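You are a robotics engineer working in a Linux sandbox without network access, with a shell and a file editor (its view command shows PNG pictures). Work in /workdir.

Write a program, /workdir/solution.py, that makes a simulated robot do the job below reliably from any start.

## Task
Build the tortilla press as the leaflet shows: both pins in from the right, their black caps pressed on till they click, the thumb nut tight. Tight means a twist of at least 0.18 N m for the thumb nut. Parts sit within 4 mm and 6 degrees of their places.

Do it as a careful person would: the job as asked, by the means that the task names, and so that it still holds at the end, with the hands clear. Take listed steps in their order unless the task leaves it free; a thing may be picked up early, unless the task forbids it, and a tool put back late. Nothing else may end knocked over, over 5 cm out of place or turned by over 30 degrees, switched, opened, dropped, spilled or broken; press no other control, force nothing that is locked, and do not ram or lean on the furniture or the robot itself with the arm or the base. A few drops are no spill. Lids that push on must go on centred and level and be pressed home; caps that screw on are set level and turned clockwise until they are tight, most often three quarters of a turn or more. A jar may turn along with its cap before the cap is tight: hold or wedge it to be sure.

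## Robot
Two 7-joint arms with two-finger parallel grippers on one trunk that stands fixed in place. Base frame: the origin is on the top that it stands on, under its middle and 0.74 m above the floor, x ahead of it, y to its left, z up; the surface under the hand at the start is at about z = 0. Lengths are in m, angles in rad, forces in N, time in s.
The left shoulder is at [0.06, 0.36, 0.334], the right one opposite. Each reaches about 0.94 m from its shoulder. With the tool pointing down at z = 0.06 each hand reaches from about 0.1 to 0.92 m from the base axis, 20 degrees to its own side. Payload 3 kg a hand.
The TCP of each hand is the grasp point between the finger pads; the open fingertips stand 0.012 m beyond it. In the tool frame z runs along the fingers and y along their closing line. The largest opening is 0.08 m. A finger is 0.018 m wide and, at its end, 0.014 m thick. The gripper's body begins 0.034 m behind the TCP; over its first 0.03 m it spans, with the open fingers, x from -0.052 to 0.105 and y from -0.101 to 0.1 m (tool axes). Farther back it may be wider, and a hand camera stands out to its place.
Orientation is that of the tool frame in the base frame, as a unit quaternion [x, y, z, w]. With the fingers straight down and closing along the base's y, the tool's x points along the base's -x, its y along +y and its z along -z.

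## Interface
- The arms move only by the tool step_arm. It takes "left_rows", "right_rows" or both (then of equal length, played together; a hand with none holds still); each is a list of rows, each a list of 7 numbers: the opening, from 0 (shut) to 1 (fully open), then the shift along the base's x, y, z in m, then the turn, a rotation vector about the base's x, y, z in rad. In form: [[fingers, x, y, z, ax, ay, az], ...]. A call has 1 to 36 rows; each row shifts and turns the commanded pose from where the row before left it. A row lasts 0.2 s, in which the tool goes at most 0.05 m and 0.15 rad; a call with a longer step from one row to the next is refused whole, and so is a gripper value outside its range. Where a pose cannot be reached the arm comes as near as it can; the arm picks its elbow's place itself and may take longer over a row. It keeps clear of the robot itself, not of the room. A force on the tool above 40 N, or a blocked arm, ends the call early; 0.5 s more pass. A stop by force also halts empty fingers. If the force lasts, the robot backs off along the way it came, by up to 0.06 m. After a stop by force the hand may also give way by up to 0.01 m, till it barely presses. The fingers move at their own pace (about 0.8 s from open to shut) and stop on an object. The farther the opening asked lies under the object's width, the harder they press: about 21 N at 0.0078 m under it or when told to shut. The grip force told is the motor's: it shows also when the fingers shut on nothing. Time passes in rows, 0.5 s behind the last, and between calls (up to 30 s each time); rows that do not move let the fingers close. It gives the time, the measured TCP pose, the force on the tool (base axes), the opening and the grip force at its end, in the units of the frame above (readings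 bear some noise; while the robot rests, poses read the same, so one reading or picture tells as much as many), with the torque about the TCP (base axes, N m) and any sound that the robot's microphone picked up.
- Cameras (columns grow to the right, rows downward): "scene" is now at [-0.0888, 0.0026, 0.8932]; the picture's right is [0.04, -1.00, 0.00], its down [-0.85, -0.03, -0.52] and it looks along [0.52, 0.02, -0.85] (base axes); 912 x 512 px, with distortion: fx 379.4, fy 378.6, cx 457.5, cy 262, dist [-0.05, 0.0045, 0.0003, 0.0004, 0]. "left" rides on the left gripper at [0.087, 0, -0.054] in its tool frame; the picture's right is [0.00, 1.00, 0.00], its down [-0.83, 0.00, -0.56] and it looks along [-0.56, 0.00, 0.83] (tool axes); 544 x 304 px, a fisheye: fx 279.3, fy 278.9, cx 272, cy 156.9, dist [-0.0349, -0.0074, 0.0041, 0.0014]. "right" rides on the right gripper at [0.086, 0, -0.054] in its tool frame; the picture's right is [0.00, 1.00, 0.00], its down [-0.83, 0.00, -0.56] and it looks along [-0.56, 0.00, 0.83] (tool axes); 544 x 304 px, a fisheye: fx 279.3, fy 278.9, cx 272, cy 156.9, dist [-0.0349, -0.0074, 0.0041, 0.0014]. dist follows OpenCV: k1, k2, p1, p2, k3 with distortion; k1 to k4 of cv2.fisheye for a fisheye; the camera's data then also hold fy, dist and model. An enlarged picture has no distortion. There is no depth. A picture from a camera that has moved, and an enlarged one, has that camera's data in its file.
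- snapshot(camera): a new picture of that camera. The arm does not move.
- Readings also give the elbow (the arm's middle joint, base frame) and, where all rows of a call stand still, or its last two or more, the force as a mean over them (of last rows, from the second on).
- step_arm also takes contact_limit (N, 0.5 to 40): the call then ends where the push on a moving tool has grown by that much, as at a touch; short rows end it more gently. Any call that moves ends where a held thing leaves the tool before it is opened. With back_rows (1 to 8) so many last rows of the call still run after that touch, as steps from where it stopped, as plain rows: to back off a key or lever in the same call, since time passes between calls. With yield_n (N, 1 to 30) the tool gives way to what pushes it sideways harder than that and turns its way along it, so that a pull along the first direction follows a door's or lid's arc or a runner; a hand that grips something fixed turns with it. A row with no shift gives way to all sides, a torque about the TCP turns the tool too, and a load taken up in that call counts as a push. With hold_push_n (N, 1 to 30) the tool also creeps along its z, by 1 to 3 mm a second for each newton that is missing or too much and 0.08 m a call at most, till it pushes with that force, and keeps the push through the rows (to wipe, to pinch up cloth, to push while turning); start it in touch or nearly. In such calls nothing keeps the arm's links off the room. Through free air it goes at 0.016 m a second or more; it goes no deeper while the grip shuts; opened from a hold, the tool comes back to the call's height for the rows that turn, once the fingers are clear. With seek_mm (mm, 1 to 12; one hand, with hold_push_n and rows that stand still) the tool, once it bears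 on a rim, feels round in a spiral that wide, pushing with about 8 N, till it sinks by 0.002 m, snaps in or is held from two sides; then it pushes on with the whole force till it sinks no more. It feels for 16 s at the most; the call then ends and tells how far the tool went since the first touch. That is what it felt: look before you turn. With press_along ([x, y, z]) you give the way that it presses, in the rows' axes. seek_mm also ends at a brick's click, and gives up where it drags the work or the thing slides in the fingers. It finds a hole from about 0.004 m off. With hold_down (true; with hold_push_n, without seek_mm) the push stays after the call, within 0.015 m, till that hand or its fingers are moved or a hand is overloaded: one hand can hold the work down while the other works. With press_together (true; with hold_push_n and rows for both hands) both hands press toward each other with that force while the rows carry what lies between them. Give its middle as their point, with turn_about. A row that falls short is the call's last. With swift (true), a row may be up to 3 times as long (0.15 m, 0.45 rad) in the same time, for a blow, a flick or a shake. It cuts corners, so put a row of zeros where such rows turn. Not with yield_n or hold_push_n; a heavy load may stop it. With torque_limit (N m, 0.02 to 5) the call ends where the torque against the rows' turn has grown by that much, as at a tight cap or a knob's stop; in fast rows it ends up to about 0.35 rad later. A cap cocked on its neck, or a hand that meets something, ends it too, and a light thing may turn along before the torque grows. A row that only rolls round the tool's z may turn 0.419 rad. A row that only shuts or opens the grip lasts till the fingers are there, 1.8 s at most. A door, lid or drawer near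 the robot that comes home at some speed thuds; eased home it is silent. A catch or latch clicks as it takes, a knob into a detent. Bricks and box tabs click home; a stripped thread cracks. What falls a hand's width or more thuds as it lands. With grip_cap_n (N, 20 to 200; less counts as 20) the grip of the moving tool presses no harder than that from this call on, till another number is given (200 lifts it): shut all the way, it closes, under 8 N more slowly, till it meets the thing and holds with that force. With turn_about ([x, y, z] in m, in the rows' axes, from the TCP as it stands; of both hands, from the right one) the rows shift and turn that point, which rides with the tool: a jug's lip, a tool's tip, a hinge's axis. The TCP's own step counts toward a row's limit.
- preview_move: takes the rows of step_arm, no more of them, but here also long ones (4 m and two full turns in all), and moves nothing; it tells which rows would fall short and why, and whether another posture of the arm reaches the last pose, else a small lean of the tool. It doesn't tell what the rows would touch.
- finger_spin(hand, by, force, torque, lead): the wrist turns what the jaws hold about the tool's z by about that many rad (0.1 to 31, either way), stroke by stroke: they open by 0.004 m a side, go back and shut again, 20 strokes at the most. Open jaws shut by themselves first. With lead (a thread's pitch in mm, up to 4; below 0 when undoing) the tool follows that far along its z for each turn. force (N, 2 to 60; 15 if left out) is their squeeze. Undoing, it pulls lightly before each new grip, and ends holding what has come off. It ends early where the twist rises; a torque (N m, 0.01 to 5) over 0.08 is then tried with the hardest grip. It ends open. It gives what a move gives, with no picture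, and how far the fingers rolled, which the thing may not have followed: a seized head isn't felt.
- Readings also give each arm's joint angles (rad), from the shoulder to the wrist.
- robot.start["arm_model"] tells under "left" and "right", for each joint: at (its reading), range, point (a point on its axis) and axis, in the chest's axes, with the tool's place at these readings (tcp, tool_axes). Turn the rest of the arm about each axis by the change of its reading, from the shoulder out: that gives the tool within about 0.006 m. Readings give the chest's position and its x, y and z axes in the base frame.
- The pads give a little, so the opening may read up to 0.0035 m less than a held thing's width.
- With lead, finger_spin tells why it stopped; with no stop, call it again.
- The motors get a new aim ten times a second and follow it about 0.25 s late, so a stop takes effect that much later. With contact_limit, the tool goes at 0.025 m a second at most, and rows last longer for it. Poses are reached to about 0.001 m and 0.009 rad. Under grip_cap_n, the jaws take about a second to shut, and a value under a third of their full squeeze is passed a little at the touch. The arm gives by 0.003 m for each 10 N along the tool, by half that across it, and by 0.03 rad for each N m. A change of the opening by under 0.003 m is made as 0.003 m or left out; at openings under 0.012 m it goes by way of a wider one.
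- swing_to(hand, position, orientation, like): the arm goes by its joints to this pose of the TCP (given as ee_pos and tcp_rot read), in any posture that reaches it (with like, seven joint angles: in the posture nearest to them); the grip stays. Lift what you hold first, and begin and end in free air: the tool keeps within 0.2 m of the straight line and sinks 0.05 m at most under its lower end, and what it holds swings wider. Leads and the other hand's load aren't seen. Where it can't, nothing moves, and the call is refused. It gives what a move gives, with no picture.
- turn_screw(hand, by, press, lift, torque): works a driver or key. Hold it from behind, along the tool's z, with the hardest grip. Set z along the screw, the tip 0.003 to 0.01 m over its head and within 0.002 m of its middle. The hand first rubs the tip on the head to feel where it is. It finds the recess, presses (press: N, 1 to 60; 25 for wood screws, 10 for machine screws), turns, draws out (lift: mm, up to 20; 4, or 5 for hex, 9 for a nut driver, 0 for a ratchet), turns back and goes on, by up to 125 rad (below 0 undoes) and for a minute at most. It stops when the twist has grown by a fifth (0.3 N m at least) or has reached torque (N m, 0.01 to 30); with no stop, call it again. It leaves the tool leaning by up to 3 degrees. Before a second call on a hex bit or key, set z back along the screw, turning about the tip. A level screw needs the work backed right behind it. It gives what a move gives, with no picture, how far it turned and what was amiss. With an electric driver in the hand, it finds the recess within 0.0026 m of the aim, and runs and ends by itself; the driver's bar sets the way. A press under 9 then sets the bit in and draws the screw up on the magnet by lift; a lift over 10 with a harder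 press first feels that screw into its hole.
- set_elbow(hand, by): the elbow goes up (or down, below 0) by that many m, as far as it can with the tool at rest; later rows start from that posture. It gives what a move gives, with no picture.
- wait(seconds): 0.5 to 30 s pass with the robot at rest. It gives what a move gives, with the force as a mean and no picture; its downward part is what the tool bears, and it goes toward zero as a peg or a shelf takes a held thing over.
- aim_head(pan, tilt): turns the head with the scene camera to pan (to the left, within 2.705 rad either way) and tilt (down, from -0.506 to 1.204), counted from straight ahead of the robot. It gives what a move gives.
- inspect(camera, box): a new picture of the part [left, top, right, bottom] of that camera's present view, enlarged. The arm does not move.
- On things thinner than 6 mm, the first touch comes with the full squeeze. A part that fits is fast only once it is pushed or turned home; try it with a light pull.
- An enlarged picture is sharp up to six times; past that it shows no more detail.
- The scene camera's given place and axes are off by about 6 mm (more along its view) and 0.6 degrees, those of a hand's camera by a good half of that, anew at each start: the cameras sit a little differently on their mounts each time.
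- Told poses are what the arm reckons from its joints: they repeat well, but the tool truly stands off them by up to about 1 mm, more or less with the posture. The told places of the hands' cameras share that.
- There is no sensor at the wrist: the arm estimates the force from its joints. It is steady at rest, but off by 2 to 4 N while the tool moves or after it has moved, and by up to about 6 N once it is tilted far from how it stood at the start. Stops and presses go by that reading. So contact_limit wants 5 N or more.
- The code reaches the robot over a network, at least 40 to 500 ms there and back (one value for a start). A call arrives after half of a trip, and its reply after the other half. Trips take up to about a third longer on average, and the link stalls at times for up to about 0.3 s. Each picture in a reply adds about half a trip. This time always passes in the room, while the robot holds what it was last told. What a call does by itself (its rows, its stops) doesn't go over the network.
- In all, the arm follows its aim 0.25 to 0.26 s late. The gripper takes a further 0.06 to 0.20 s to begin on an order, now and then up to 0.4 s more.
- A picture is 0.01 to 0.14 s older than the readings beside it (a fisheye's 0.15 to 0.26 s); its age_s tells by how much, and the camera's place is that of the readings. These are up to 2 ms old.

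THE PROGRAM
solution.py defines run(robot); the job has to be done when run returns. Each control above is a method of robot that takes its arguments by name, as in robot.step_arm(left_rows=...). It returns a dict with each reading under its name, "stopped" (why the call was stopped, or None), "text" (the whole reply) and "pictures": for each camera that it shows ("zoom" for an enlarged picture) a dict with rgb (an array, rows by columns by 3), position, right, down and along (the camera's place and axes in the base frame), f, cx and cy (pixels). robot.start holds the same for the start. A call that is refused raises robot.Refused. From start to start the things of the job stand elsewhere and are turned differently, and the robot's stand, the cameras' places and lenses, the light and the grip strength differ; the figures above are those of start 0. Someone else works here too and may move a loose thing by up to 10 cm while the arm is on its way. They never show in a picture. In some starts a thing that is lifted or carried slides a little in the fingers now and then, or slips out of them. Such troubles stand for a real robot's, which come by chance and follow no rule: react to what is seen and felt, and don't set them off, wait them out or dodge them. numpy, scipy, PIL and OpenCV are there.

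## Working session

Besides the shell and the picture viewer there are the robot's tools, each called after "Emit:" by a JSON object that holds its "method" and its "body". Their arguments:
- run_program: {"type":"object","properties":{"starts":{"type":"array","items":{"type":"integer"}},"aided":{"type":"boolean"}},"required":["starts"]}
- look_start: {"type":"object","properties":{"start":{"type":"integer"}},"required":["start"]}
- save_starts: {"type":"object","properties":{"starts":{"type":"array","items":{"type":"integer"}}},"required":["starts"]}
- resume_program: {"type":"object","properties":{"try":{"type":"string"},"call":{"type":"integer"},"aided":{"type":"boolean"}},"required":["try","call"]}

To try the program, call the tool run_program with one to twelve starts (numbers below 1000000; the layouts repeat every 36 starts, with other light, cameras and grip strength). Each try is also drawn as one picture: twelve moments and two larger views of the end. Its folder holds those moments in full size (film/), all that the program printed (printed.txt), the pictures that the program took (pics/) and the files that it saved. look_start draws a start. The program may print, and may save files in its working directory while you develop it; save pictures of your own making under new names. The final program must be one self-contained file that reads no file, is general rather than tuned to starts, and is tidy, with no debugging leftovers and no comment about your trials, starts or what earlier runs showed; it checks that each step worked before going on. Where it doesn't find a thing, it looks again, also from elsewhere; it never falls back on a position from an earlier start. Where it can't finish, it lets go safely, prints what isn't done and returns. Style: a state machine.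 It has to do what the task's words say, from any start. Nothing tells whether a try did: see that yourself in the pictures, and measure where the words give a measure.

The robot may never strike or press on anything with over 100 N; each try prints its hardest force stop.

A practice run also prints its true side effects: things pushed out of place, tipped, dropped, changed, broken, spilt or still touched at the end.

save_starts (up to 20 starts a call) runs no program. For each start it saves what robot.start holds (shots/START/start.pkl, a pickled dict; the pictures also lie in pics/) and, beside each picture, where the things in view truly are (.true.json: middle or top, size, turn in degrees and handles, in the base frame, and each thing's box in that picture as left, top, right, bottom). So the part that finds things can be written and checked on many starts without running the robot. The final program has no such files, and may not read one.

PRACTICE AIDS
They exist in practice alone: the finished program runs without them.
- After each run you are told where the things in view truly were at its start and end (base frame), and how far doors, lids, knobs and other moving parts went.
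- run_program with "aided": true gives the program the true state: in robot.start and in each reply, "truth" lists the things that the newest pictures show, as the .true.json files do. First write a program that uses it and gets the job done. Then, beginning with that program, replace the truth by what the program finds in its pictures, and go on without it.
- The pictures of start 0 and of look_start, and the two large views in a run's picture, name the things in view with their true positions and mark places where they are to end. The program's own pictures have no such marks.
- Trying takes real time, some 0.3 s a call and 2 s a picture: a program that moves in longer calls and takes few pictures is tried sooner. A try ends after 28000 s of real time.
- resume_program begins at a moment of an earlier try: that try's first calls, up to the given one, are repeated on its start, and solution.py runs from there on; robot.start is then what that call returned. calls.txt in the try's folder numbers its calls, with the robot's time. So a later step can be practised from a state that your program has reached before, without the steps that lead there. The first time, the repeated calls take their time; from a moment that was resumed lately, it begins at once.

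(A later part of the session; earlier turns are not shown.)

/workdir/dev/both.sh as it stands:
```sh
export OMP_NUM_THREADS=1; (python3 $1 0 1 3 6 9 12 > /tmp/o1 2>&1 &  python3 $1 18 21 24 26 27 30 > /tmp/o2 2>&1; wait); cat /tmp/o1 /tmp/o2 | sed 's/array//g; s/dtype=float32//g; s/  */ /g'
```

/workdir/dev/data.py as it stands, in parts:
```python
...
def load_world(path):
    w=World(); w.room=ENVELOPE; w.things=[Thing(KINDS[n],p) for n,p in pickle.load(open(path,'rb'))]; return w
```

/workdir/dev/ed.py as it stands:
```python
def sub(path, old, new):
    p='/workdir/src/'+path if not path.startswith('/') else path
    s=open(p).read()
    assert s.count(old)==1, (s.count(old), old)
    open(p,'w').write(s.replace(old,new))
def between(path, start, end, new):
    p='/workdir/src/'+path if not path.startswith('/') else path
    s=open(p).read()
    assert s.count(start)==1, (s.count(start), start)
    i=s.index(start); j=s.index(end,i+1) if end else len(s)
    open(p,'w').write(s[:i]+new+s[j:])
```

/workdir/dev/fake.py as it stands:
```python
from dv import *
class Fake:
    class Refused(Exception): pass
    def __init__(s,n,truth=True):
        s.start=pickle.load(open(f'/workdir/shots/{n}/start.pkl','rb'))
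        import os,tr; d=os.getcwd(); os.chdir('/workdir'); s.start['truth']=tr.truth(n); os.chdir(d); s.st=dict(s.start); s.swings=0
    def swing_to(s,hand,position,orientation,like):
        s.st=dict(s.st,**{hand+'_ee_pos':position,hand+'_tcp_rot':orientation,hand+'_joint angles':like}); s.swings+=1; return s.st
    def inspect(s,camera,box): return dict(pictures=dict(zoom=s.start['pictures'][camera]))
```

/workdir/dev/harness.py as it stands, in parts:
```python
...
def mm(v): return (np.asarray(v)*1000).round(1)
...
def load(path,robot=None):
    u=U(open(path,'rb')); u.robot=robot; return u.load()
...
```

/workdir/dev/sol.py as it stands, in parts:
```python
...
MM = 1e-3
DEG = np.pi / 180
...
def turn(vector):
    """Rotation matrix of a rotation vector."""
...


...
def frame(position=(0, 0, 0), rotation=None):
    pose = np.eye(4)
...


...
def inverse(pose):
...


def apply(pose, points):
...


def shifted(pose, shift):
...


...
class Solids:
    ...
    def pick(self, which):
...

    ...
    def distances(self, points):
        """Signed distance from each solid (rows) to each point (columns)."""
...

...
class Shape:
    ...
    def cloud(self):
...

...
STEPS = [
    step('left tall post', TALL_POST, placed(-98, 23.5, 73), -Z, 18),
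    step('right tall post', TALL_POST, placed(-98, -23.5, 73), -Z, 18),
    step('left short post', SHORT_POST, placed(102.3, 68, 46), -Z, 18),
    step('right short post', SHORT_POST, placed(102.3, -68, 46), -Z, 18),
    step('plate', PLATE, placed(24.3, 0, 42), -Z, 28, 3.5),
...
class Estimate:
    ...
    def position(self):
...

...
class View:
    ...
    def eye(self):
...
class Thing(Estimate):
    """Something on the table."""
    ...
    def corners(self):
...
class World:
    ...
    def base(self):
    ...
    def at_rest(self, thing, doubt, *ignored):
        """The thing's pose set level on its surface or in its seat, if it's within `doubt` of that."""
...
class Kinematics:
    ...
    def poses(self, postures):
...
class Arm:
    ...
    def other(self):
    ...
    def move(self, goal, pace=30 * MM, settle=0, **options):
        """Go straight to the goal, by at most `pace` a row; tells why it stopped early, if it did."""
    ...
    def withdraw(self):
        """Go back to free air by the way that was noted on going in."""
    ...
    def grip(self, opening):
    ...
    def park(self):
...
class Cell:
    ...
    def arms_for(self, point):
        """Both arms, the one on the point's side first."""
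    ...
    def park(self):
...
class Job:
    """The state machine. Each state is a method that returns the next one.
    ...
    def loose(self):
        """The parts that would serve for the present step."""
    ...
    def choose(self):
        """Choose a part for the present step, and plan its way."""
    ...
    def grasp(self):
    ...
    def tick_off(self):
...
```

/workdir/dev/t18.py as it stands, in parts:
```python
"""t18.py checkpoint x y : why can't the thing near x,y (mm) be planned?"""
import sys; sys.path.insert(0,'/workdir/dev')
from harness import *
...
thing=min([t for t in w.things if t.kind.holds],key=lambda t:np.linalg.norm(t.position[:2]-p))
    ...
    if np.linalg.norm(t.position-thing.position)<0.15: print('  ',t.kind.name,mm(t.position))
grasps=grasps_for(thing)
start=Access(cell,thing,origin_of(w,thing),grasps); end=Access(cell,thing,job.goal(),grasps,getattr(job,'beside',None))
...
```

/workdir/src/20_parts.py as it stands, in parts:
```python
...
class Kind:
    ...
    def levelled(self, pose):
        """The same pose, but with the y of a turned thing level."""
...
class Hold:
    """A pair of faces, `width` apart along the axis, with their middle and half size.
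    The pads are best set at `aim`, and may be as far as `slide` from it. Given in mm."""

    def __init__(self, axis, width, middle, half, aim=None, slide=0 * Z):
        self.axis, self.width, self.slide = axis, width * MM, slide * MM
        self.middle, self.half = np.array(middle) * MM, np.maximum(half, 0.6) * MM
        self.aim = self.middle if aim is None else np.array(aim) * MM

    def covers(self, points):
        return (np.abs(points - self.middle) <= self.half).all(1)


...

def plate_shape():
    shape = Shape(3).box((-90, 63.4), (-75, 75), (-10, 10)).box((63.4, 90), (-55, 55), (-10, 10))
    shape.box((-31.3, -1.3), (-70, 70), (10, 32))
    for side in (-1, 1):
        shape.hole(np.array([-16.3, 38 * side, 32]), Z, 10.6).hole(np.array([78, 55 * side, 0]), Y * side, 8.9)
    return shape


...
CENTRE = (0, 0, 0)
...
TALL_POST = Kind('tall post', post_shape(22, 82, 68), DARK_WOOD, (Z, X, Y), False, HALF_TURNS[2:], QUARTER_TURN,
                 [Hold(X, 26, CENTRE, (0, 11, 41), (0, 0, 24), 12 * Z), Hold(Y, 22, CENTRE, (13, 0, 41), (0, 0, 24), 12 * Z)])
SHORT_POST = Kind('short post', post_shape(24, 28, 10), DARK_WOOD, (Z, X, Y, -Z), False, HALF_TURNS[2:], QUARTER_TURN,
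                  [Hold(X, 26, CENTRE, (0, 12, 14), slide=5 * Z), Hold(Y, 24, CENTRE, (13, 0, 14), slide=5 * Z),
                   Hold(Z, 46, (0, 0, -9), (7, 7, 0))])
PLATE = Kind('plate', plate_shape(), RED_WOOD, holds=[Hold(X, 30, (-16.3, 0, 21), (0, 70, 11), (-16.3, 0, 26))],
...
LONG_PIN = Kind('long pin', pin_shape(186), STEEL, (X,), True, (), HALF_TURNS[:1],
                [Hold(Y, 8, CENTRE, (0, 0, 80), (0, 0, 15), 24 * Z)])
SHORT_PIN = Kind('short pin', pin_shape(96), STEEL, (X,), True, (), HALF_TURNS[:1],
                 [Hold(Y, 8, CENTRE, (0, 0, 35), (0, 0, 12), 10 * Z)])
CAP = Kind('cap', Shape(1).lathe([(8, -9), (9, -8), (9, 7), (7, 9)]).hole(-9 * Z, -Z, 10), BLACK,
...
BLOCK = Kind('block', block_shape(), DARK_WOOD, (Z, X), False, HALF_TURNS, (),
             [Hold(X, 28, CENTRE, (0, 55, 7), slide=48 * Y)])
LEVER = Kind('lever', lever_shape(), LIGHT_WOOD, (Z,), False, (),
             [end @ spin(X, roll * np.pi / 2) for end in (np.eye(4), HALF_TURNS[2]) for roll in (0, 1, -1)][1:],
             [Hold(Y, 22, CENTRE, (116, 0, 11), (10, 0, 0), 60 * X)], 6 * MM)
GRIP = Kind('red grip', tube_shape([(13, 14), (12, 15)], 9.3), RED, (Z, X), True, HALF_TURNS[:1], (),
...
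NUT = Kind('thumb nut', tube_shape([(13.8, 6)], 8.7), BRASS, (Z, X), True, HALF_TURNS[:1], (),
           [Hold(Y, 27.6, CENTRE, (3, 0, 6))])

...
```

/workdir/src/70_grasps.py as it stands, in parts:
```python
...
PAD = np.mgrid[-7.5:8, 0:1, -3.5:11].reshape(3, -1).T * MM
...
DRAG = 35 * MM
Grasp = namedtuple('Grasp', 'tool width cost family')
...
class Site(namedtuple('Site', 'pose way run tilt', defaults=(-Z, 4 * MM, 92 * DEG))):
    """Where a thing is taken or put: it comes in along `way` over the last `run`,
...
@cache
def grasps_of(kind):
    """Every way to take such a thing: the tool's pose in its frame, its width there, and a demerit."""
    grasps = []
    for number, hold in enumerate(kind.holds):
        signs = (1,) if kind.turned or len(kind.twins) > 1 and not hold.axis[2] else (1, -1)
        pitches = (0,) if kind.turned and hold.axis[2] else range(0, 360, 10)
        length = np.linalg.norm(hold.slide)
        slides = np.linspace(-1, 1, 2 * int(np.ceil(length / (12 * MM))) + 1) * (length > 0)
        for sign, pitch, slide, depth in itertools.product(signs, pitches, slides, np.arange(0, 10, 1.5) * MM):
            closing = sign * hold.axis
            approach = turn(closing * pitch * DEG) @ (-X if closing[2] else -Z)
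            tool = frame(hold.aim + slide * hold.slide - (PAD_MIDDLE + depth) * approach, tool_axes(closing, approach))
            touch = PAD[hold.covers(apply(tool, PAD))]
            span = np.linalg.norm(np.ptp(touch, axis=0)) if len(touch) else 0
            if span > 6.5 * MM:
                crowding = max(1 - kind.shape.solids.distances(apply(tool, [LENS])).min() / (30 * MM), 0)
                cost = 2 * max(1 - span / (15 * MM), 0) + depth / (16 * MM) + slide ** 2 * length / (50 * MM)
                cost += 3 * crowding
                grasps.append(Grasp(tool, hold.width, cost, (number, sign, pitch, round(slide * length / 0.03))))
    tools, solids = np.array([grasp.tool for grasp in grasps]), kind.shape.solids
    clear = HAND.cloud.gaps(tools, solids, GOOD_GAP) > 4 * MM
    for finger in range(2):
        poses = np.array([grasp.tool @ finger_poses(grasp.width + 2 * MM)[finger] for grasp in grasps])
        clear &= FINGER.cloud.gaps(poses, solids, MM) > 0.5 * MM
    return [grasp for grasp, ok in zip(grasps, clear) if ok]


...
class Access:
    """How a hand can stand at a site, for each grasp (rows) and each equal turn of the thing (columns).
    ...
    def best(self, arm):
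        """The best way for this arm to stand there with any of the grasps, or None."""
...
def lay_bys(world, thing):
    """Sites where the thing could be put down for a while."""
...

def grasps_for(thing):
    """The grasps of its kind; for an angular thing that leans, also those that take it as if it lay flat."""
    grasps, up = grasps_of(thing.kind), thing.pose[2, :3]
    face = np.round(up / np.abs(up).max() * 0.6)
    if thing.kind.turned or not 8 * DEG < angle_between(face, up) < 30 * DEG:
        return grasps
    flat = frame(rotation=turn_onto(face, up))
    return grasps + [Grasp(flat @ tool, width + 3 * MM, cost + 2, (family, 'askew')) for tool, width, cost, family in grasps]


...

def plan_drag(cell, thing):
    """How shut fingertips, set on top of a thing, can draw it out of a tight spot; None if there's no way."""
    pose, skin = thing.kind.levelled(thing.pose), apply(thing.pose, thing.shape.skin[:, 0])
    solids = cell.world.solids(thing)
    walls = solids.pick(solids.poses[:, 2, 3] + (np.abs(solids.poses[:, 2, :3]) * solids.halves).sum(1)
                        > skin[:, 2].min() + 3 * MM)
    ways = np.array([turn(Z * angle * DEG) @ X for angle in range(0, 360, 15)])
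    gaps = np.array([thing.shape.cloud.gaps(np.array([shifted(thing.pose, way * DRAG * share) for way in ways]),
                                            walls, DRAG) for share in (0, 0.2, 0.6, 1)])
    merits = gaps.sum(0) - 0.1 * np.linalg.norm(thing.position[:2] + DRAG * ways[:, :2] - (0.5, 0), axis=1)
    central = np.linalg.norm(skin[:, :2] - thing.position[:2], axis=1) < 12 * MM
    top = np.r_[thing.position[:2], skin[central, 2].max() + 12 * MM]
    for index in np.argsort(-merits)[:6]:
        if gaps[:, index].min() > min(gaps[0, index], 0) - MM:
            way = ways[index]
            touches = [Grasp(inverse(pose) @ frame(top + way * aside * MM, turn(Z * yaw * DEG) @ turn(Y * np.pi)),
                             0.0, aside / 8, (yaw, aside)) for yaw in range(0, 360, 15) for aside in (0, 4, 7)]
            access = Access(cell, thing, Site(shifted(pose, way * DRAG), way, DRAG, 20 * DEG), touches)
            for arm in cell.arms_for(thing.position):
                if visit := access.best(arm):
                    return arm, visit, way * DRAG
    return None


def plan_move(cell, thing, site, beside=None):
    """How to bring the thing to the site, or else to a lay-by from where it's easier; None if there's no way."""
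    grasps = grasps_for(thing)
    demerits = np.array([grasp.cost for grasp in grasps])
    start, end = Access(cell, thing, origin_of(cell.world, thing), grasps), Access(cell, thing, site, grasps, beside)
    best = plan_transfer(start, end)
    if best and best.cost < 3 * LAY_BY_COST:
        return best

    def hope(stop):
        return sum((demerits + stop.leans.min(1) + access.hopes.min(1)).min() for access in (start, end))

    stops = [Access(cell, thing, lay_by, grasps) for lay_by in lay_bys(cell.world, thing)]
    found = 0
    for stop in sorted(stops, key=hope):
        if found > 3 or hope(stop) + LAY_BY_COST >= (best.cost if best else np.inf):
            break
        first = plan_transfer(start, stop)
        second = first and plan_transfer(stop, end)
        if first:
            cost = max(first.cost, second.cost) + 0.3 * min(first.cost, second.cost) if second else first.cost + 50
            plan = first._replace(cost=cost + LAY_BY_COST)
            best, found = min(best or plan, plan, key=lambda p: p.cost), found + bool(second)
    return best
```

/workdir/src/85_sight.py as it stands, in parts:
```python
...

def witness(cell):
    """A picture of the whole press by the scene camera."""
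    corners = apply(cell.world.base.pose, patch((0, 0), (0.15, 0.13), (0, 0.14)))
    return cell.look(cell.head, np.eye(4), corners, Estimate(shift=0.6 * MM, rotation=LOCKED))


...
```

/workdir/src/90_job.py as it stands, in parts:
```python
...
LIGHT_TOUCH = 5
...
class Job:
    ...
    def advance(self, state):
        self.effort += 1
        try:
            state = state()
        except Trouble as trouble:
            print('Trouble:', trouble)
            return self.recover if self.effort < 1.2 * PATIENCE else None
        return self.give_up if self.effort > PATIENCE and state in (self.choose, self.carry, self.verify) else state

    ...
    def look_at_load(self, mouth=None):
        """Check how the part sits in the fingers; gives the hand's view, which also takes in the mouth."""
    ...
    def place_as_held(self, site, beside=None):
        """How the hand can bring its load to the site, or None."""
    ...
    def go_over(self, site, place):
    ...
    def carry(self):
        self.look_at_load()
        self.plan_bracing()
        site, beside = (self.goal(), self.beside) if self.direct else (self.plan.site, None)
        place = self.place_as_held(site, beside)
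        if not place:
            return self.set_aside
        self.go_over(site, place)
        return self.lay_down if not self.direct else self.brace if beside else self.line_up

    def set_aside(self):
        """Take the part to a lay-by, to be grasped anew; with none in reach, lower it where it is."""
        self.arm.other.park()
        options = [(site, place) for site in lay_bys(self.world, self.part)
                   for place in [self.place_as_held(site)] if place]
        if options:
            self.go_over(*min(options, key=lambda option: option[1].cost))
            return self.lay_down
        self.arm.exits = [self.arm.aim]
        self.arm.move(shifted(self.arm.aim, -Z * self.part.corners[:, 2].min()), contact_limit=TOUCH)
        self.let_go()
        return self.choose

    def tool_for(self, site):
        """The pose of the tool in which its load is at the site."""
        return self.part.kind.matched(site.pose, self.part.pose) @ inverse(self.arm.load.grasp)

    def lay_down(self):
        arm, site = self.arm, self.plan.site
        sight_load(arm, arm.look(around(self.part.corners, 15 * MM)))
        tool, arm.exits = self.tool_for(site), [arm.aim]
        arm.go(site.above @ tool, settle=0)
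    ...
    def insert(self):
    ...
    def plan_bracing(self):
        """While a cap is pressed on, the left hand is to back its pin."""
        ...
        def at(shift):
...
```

View /workdir/v/a.png

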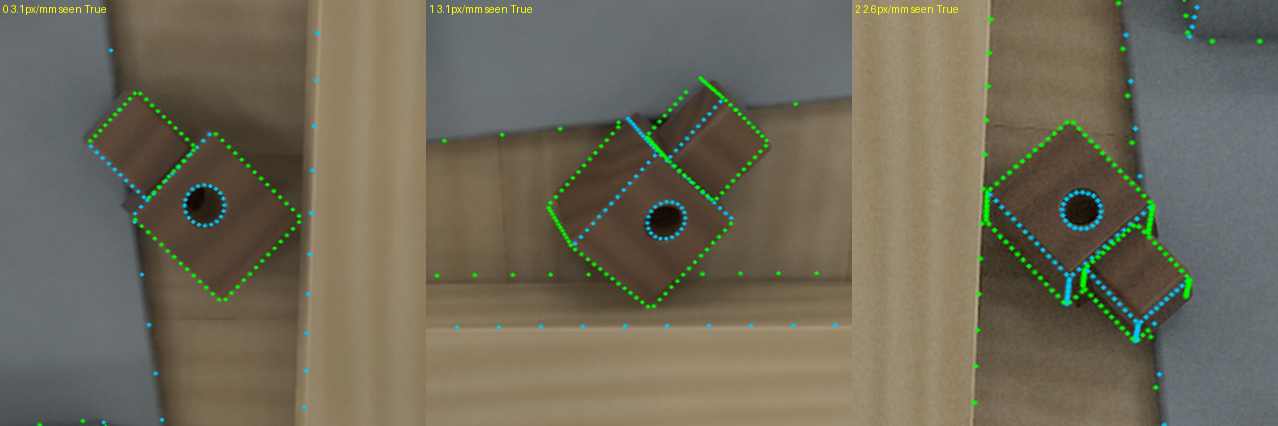

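```bash
cd /workdir && cat > /tmp/e.py <<'EOF'
import sys; sys.path.insert(0,'/workdir/dev')
from ed import *
sub('20_parts.py','''    The pads are best set at `aim`, and may be as far as `slide` from it. Given in mm."""

    def __init__(self, axis, width, middle, half, aim=None, slide=0 * Z):
        self.axis, self.width, self.slide = axis, width * MM, slide * MM
''','''    The pads are best set at `aim`, and may be as far as `slide` from it. Given in mm.
    A `spare` hold is for when the others cannot be got at."""

    def __init__(self, axis, width, middle, half, aim=None, slide=0 * Z, spare=False):
        self.axis, self.width, self.slide, self.spare = axis, width * MM, slide * MM, spare
''')
sub('20_parts.py','''def plate_shape():''','''def tenon_holds(height):
    return [Hold(axis, 16, (0, 0, -height / 2 - 9), (8, 8, 9) * (1 - axis), (0, 0, -height / 2 - 14), 3 * Z, True)
            for axis in (X, Y)]


def plate_shape():''')
sub('20_parts.py','''                 [Hold(X, 26, CENTRE, (0, 11, 41), (0, 0, 24), 12 * Z), Hold(Y, 22, CENTRE, (13, 0, 41), (0, 0, 24), 12 * Z)])''',
'''                 [Hold(X, 26, CENTRE, (0, 11, 41), (0, 0, 24), 12 * Z),
                  Hold(Y, 22, CENTRE, (13, 0, 41), (0, 0, 24), 12 * Z),
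                  Hold(X, 26, CENTRE, (0, 11, 41), (0, 0, -15), 18 * Z, True),
                  Hold(Y, 22, CENTRE, (13, 0, 41), (0, 0, -15), 18 * Z, True), *tenon_holds(82)])''')
sub('20_parts.py','''Hold(Z, 46, (0, 0, -9), (7, 7, 0))])''','''Hold(Z, 46, (0, 0, -9), (7, 7, 0)), *tenon_holds(28)])''')
sub('20_parts.py','''[Hold(Y, 8, CENTRE, (0, 0, 80), (0, 0, 15), 24 * Z)])''','''[Hold(Y, 8, CENTRE, (0, 0, 80), (0, 0, 15), 24 * Z), Hold(Y, 8, CENTRE, (0, 0, 90), slide=68 * Z, spare=True)])''')
sub('20_parts.py','''[Hold(Y, 8, CENTRE, (0, 0, 35), (0, 0, 12), 10 * Z)])''','''[Hold(Y, 8, CENTRE, (0, 0, 35), (0, 0, 12), 10 * Z),
                  Hold(Y, 8, CENTRE, (0, 0, 45), (0, 0, -22), 20 * Z, True), Hold(Y, 18, (0, 0, 42), (0, 0, 5), spare=True)])''')
sub('20_parts.py','''[Hold(X, 28, CENTRE, (0, 55, 7), slide=48 * Y)])''','''[Hold(X, 28, CENTRE, (0, 55, 7), slide=48 * Y), Hold(Z, 14, CENTRE, (14, 55, 0), slide=48 * Y, spare=True)])''')
sub('20_parts.py','''             [Hold(Y, 22, CENTRE, (116, 0, 11), (10, 0, 0), 60 * X)], 6 * MM)''','''             [Hold(Y, 22, CENTRE, (116, 0, 11), (10, 0, 0), 60 * X),
              Hold(Z, 22, CENTRE, (90, 11, 0), (10, 0, 0), 60 * X, True)], 6 * MM)''')
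sub('20_parts.py','''[Hold(Y, 27.6, CENTRE, (3, 0, 6))])''','''[Hold(Y, 27.6, CENTRE, (3, 0, 6)), Hold(Z, 12, CENTRE, (12, 12, 0), spare=True)])''')
sub('70_grasps.py','''def grasps_of(kind):
    """Every way to take such a thing: the tool's pose in its frame, its width there, and a demerit."""
    grasps = []
    for number, hold in enumerate(kind.holds):
''','''def grasps_of(kind, spares):
    """Every way to take such a thing: the tool's pose in its frame, its width there, and a demerit."""
    grasps = []
    for number, hold in enumerate(hold for hold in kind.holds if spares or not hold.spare):
''')
sub('70_grasps.py','''                cost += 3 * crowding
''','''                cost += 3 * crowding + hold.spare
''')
sub('70_grasps.py','def grasps_for(thing):','def grasps_for(thing, spares):')
sub('70_grasps.py','grasps_of(thing.kind), thing.pose','grasps_of(thing.kind, spares), thing.pose')
sub('70_grasps.py','def plan_move(cell, thing, site, beside=None):','def plan_move(cell, thing, site, beside=None, spares=False):')
sub('70_grasps.py','grasps = grasps_for(thing)','grasps = grasps_for(thing, spares)')
sub('70_grasps.py','''found + bool(second)
    return best''','''found + bool(second)
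    return best if spares or best and best.cost < 50 else plan_move(cell, thing, site, beside, True)''')
between('70_grasps.py','def plan_drag(','def plan_move','''def plan_drag(cell, thing):
    """How shut fingertips, set on top of a thing, can draw it out of a tight spot; None if there's no way."""
    pose, skin = thing.kind.levelled(thing.pose), apply(thing.pose, thing.shape.skin[:, 0])
    solids = cell.world.solids(thing)
    tops = solids.poses[:, 2, 3] + (np.abs(solids.poses[:, 2, :3]) * solids.halves).sum(1)
    under = (solids.distances(skin - 2 * MM * Z).min(1) < -MM) & (tops < thing.position[2])
    walls = solids.pick((tops > skin[:, 2].min() + 3 * MM) & ~under)
    ways = np.array([turn(Z * angle * DEG) @ X for angle in range(0, 360, 15)])
    gaps = np.array([thing.shape.cloud.gaps(np.array([shifted(thing.pose, way * DRAG * share) for way in ways]),
                                            walls, DRAG) for share in (0, 0.2, 0.6, 1)])
    merits = gaps.sum(0) + cell.random.uniform(0, 5 * MM, len(ways))
    merits -= np.maximum(np.abs(thing.position[:2] + DRAG * ways[:, :2] - (0.48, 0)) - (0.2, 0.42), 0).sum(1)
    central = np.linalg.norm(skin[:, :2] - thing.position[:2], axis=1) < 12 * MM
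    top = np.r_[thing.position[:2], skin[central, 2].max() + 12 * MM]
    for index in np.argsort(-merits)[:6]:
        if gaps[:, index].min() > min(gaps[0, index], 0) - MM:
            way = ways[index]
            touches = [Grasp(inverse(pose) @ frame(top + way * aside * MM, turn(Z * yaw * DEG) @ turn(Y * np.pi)),
                             0.0, aside / 8, (yaw, aside)) for yaw in range(0, 360, 15) for aside in (0, 4, 7)]
            access = Access(cell, thing, Site(shifted(pose, way * DRAG), way, DRAG, 20 * DEG), touches)
            for arm in cell.arms_for(thing.position):
                if visit := access.best(arm):
                    return arm, visit, way * DRAG
    return None


''')
sub('85_sight.py','''def witness(''','''def precarious(arm):
    """Whether the load is held by the very ends of the fingers only."""
    pad = apply(arm.pose, PAD[PAD[:, 2] < 9 * MM] + Y * (arm.width / 2 - 1.5 * MM))
    return arm.load.thing.solids.distances(pad).min() > 0.5 * MM


def witness(''')
sub('90_job.py','''        self.look_at_load()
        self.plan_bracing()
''','''        self.look_at_load()
        if precarious(self.arm):
            return self.lower
        self.plan_bracing()
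''')
between('90_job.py','    def set_aside(','    def tool_for','''    def set_aside(self):
        """Take the part to a lay-by, to be grasped anew."""
        self.arm.other.park()
        options = [(site, place) for site in lay_bys(self.world, self.part)
                   for place in [self.place_as_held(site)] if place]
        if not options:
            return self.lower
        self.go_over(*min(options, key=lambda option: option[1].cost))
        return self.lay_down

    def lower(self):
        """Put the part down on whatever is under it."""
        arm = self.arm
        arm.exits = [arm.aim]
        arm.move(shifted(arm.aim, -Z * self.part.corners[:, 2].min()), contact_limit=LIGHT_TOUCH)
        arm.load = None
        arm.grip(arm.width + 8 * MM)
        arm.withdraw()
        return self.search

''')
sub('90_job.py','state in (self.choose, self.carry, self.verify) else state','state in (self.choose, self.search, self.carry, self.verify) else state')
sub('/workdir/dev/t18.py','grasps_for(thing)','grasps_for(thing,True)')
EOF
python3 /tmp/e.py; python3 build.py; python3 dev/t18.py runs/029_start14/ck/0149_choose.pkl 491 -82 | tail -7; cat dev/t15.py | tail -24
```

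```text
start leans 1524 hopes 89 of 5676
   left fitting 33 reaching 33 of 40
   right fitting 33 reaching 33 of 40
end leans 1145 hopes 882 of 5676
   left fitting 38 reaching 38 of 40
   right fitting 38 reaching 38 of 40
9.747153997421265 (np.float64(7.151934745584466), 'right', ((3, 1, 280, 0), 'askew'), array([500. , -20. ,  43.9]))
tilt=lambda v:int(np.degrees(np.arccos(np.clip(-v.tool[2,2],-1,1))))
def sh(p): return p and f'{p.arm.name} {p.cost:.1f} g {p.grasp.cost:.1f} pick {p.pick.cost:.1f}/{tilt(p.pick)} place {p.place.cost:.1f}/{tilt(p.place)} cam {p.place.tool[:2,0].round(1)}'
if __name__=='__main__':
  for s in map(int,sys.argv[1:]):
    cell=Cell(Fake(s)); cell.world=w=load_world(f'worlds/{s}.pkl')
    for a in cell.arms: a.park()
    done=[]; T=time.time()
    print('start',s)
    for th in w.things:
        if th.kind.holds: th.pose=w.at_rest(th,3*MM)
    for kind,anchor,pose,way,run in STEPS:
        A=w.all(anchor)[0]; site=Site(A.pose@pose,A.pose[:3,:3]@way,(run+4)*MM,(3 if kind is NUT else 92)*DEG)
        c=[t for t in w.all(kind) if t not in done]
        if not c: print(kind.name,'missing'); continue
        th=min(c,key=lambda t:np.linalg.norm(t.position-site.pose[:3,3]))
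        for leg in range(4):
            t=time.time(); p=plan_move(cell,th,site)
            if not p or p.cost>3.5 or leg or p.site is not site or time.time()-t>6: print(f' {kind.name:11}',leg,(th.position*1000).round(),th.pose[:3,2].round(2),f'{time.time()-t:.1f}s',sh(p))
            if not p or p.site is site: break
            th.pose=p.site.pose
        th.pose=site.pose
        th.pose=shifted(th.pose,site.way*{LONG_PIN:.095,SHORT_PIN:.039,PLATE:.0035,CAP:.003}.get(kind,0))
        done.append(th)
    print(' total',round(time.time()-T))
```

```bash
cd /workdir && grep -n "def load_world" -A8 dev/*.py | head -14; cat > dev/t33.py <<'EOF'
"""planning bench on stored worlds"""
from data import *
from fake import Fake
import sol
tilt=lambda v:int(np.degrees(np.arccos(np.clip(-v.tool[2,2],-1,1))))
def sh(p): return p and f'{p.arm.name} {p.cost:.1f} g {p.grasp.cost:.1f} pick {p.pick.cost:.1f}/{tilt(p.pick)} place {p.place.cost:.1f}/{tilt(p.place)}'
for s in map(int,sys.argv[1:]):
    job=Job(Fake(s)); cell=job.cell; w0=load_world(f'worlds/{s}.pkl'); w=job.world; w.room,w.things=w0.room,w0.things
    for a in cell.arms:
        a.cell.readings=dict(a.cell.readings,**{a.name+'_ee_pos':a.berth[:3,3],a.name+'_joint angles':a.berth_posture})
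    T=time.time(); print('start',s)
    for th in w.things:
        if th.kind.holds: th.pose=w.at_rest(th,3*MM)
    for step in STEPS:
        if not job.loose(): print(step.name,'missing'); job.part=Thing(step.kind,np.eye(4)); w.things.append(job.part)
        else:
          for leg in range(4):
            t=time.time(); st=job.choose().__name__; th=job.part; p=job.plan if st=='approach' else None
            if not p or p.cost>4.5 or leg or not job.direct or time.time()-t>10: print(f' {step.name:11}',leg,(th.position*1000).round(),th.pose[:3,2].round(2),f'{time.time()-t:.1f}s',sh(p))
            if not p: r=plan_drag(cell,th); print('   drag',r and (r[0].name,round(r[1].cost,1),(r[2]*1e3).round()))
            if not p or job.direct: break
            th.pose=p.site.pose
        job.part.pose=w.base.pose@step.seat; job.tick_off()
    print(' total',round(time.time()-T))
EOF
cd dev && sh both.sh t33.py
```

```text
dev/data.py:85:def load_world(path):
dev/data.py-86-    w=World(); w.room=ENVELOPE; w.things=[Thing(KINDS[n],p) for n,p in pickle.load(open(path,'rb'))]; return w
Still running in the background as job /tmp/bash_jobs.1000/fecd825da5e6 (pid 7310).
```

```bash
cat /tmp/o1 /tmp/o2; ps aux | grep t33 | head -3
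```

```text
start 18
 cap of the long pin 0 [ 674. -322.   15.] [-0.  0.  1.] 31.6s right 4.8 g 0.9 pick 0.1/0 place 0.4/0
 cap of the long pin 1 [480. -35.  61.] [0. 0. 1.] 1.7s right 2.9 g 0.8 pick 1.7/70 place 0.4/20
 thumb nut   0 [370. 452.   6.] [-0. -0.  1.] 9.0s left 5.5 g 1.4 pick 1.7/10 place 0.4/10
 thumb nut   1 [ 500. -200.   12.] [0. 0. 1.] 1.2s right 1.7 g 1.2 pick 0.3/0 place 0.2/0
 total 77
start 21
 plate       0 [ 394. -360.   13.] [ 0.   -0.07  1.  ] 1.9s right 4.7 g 0.0 pick 1.2/16 place 0.2/19
 plate       1 [ 420. -200.   16.] [0. 0. 1.] 0.3s right 2.8 g 0.5 pick 0.2/0 place 2.1/0
 cap of the long pin 0 [ 655. -292.   15.] [-0. -0.  1.] 13.2s right 4.8 g 0.7 pick 0.3/0 place 0.5/0
 cap of the long pin 1 [430. -35.  61.] [0. 0. 1.] 2.2s right 2.8 g 0.8 pick 1.7/70 place 0.4/20
 left dowel  0 [442. 169.  24.] [-0.  0.  1.] 11.9s left 1.2 g 0.4 pick 0.2/0 place 0.6/0
cap of the short pin missing
 thumb nut   0 [321. 389.  12.] [-0.42  0.    0.91] 18.6s left 5.3 g 1.4 pick 1.6/14 place 0.4/10
 thumb nut   1 [ 480. -200.   12.] [0. 0. 1.] 1.7s right 1.6 g 1.2 pick 0.3/0 place 0.2/0
 total 67
start 24
 right short post 0 [ 561. -427.   12.] [ 0.3  -0.95  0.  ] 4.7s right 4.6 g 0.5 pick 0.9/20 place 0.4/19
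 right short post 1 [500. -20.  44.] [ 1. -0.  0.] 0.6s right 2.6 g 0.5 pick 1.3/40 place 0.8/49
 cap of the long pin 0 [ 656. -369.   10.] [-0.16 -0.17  0.97] 14.9s right 4.4 g 1.4 pick 1.6/28 place 1.4/49
right dowel missing
 total 52
start 26
 right short post 0 [ 529. -416.   12.] [ 0.13 -0.99 -0.  ] 4.8s right 4.4 g 0.4 pick 0.3/19 place 0.4/19
 right short post 1 [500. -20.  44.] [ 1. -0.  0.] 0.6s right 2.6 g 0.5 pick 1.3/40 place 0.8/49
 cap of the long pin 0 [ 631. -336.   15.] [-0.  0.  1.] 27.8s right 4.8 g 0.9 pick 0.1/0 place 0.4/0
 cap of the long pin 1 [430. -35.  61.] [0. 0. 1.] 2.2s right 2.8 g 0.8 pick 1.7/70 place 0.4/19
 thumb nut   0 [399. 455.   6.] [-0. -0.  1.] 11.7s left 5.6 g 1.4 pick 1.8/10 place 0.4/10
 thumb nut   1 [ 480. -200.   12.] [0. 0. 1.] 1.8s right 1.6 g 1.2 pick 0.3/0 place 0.2/0
 total 82
start 27
 cap of the long pin 0 [ 676. -312.    9.] [-1.    0.09 -0.  ] 13.3s right 1.1 g 0.6 pick 0.2/10 place 0.3/9
 pressure block 0 [233. 322.   7.] [-0. -0.  1.] 11.2s None
   drag ('left', np.float64(4.4), array([35.,  0.,  0.]))
 total 54
start 30
 cap of the long pin 0 [ 597. -336.   15.] [-0.  0.  1.] 21.5s right 4.8 g 0.7 pick 0.3/0 place 0.5/0
 cap of the long pin 1 [430. -35.  61.] [0. 0. 1.] 1.9s right 2.9 g 0.8 pick 1.7/70 place 0.4/19
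 pressure block 0 [222. 350.   7.] [ 0. -0.  1.] 9.5s None
   drag ('left', np.float64(2.7), array([35.,  0.,  0.]))
 thumb nut   0 [370. 435.  10.] [0.   0.27 0.96] 14.2s left 5.7 g 1.2 pick 1.6/6 place 0.9/20
 thumb nut   1 [490. 195.  12.] [0. 0. 1.] 1.7s left 1.7 g 1.2 pick 0.3/0 place 0.1/0
 total 74
agent     7315  0.0  0.1   5260  4148 ?        S    11:33   0:00 sh both.sh t33.py
agent     7316  0.0  0.0   5260  2072 ?        S    11:33   0:00 sh both.sh t33.py
```

```bash
kill -INT 7317; sleep 2; cat /tmp/o1 | cut -c1-170 | tail -40
```

```text
 right dowel 0 [355. 252.   5.] [-1.   -0.08 -0.  ] 7.0s left 8.2 g 0.5 pick 1.7/0 place 0.3/0
 right dowel 1 [ 500. -200.   11.] [-1.  0.  0.] 14.5s right 5.8 g 0.5 pick 0.2/0 place 3.2/90
 right dowel 2 [535. -35.  92.] [0. 0. 1.] 3.3s right 1.1 g 0.4 pick 0.1/0 place 0.6/0
 total 228
start 1
 cap of the long pin 0 [ 677. -237.    9.] [ 1.   -0.06  0.  ] 14.3s right 1.2 g 0.6 pick 0.2/9 place 0.4/10
 left dowel  0 [330. 188.  24.] [ 0. -0.  1.] 11.5s right 1.7 g 0.7 pick 0.3/9 place 0.7/9
 pressure block 0 [398. 141.  12.] [-0.   -0.37  0.93] 7.1s None
   drag ('left', np.float64(0.4), array([34., -9.,  0.]))
 red grip    0 [205. 275.  15.] [-0. -0.  1.] 12.9s left 4.7 g 0.5 pick 3.3/59 place 1.0/59
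 total 64
start 3
 left short post 0 [ 568. -261.   40.] [ 0. -0.  1.] 10.5s right 0.3 g 0.0 pick 0.1/0 place 0.2/0
 right short post 0 [ 645. -337.   19.] [0.95 0.32 0.  ] 10.7s right 3.8 g 0.1 pick 0.6/0 place 0.3/0
 right short post 1 [500. -20.  45.] [-0. -1.  0.] 0.9s right 2.0 g 0.2 pick 1.2/49 place 0.7/39
 cap of the long pin 0 [630. -82.   9.] [-0.06  1.    0.  ] 14.5s right 2.4 g 0.7 pick 1.1/0 place 0.5/0
 thumb nut   0 [319. 378.  11.] [-0.37 -0.    0.93] 23.2s right 5.5 g 1.2 pick 1.6/1 place 0.7/19
 thumb nut   1 [ 480. -200.   12.] [0. 0. 1.] 1.4s right 1.6 g 1.2 pick 0.3/0 place 0.2/0
 total 86
start 6
 right short post 0 [ 739. -193.   12.] [0.93 0.37 0.  ] 5.0s right 3.7 g 0.1 pick 0.2/0 place 0.3/0
 right short post 1 [500. -20.  44.] [ 0. -1.  0.] 0.7s right 2.0 g 0.5 pick 0.7/40 place 0.8/50
 cap of the long pin 0 [ 618. -207.   15.] [0. 0. 1.] 25.6s right 4.8 g 0.7 pick 0.3/0 place 0.5/0
 cap of the long pin 1 [430. -35.  61.] [0. 0. 1.] 1.9s right 2.8 g 0.8 pick 1.7/70 place 0.4/20
 left dowel  0 [367. 286.  24.] [ 0. -0.  1.] 29.0s left 2.0 g 0.7 pick 0.7/10 place 0.6/9
 right dowel 0 [209. 264.  18.] [ 0. -0.  1.] 23.3s None
   drag None
 total 109
start 9
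 cap of the long pin 0 [ 621. -362.   15.] [0. 0. 1.] 24.1s right 4.8 g 0.9 pick 0.1/0 place 0.4/0
 cap of the long pin 1 [430. -35.  61.] [0. 0. 1.] 1.8s right 2.8 g 0.8 pick 1.7/70 place 0.4/20
 left dowel  0 [425. 138.  18.] [-0.  0.  1.] 17.8s left 2.8 g 0.7 pick 1.4/9 place 0.6/9
 total 60
start 12
 right short post 0 [616. -80.  13.] [-0.44  0.9   0.  ] 8.9s right 4.0 g 0.7 pick 0.5/20 place 0.8/20
 right short post 1 [500. -20.  45.] [-0. -1.  0.] 0.8s right 1.9 g 0.3 pick 0.9/49 place 0.7/39
 cap of the long pin 0 [ 628. -273.   15.] [0. 0. 1.] 34.9s right 4.8 g 0.7 pick 0.3/0 place 0.5/0
 cap of the long pin 1 [430. -35.  61.] [0. 0. 1.] 2.1s right 2.8 g 0.8 pick 1.7/70 place 0.4/20
right dowel missing
 total 74bash: kill: (7317) - No such process
```

```bash
cd /workdir && ls && wc -l src/*.py
```

```text
build.py
cfg.py
dev
exp
lg.sh
mont.py
ov.py
pics
runs
shots
solution.py
src
start0
tr.py
v
   328 src/10_geometry.py
   220 src/20_parts.py
   191 src/30_fit.py
    71 src/35_world.py
   376 src/40_find.py
   111 src/50_arm.py
   375 src/60_motion.py
   338 src/70_grasps.py
   154 src/80_survey.py
    97 src/85_sight.py
   524 src/90_job.py
  2785 total
```

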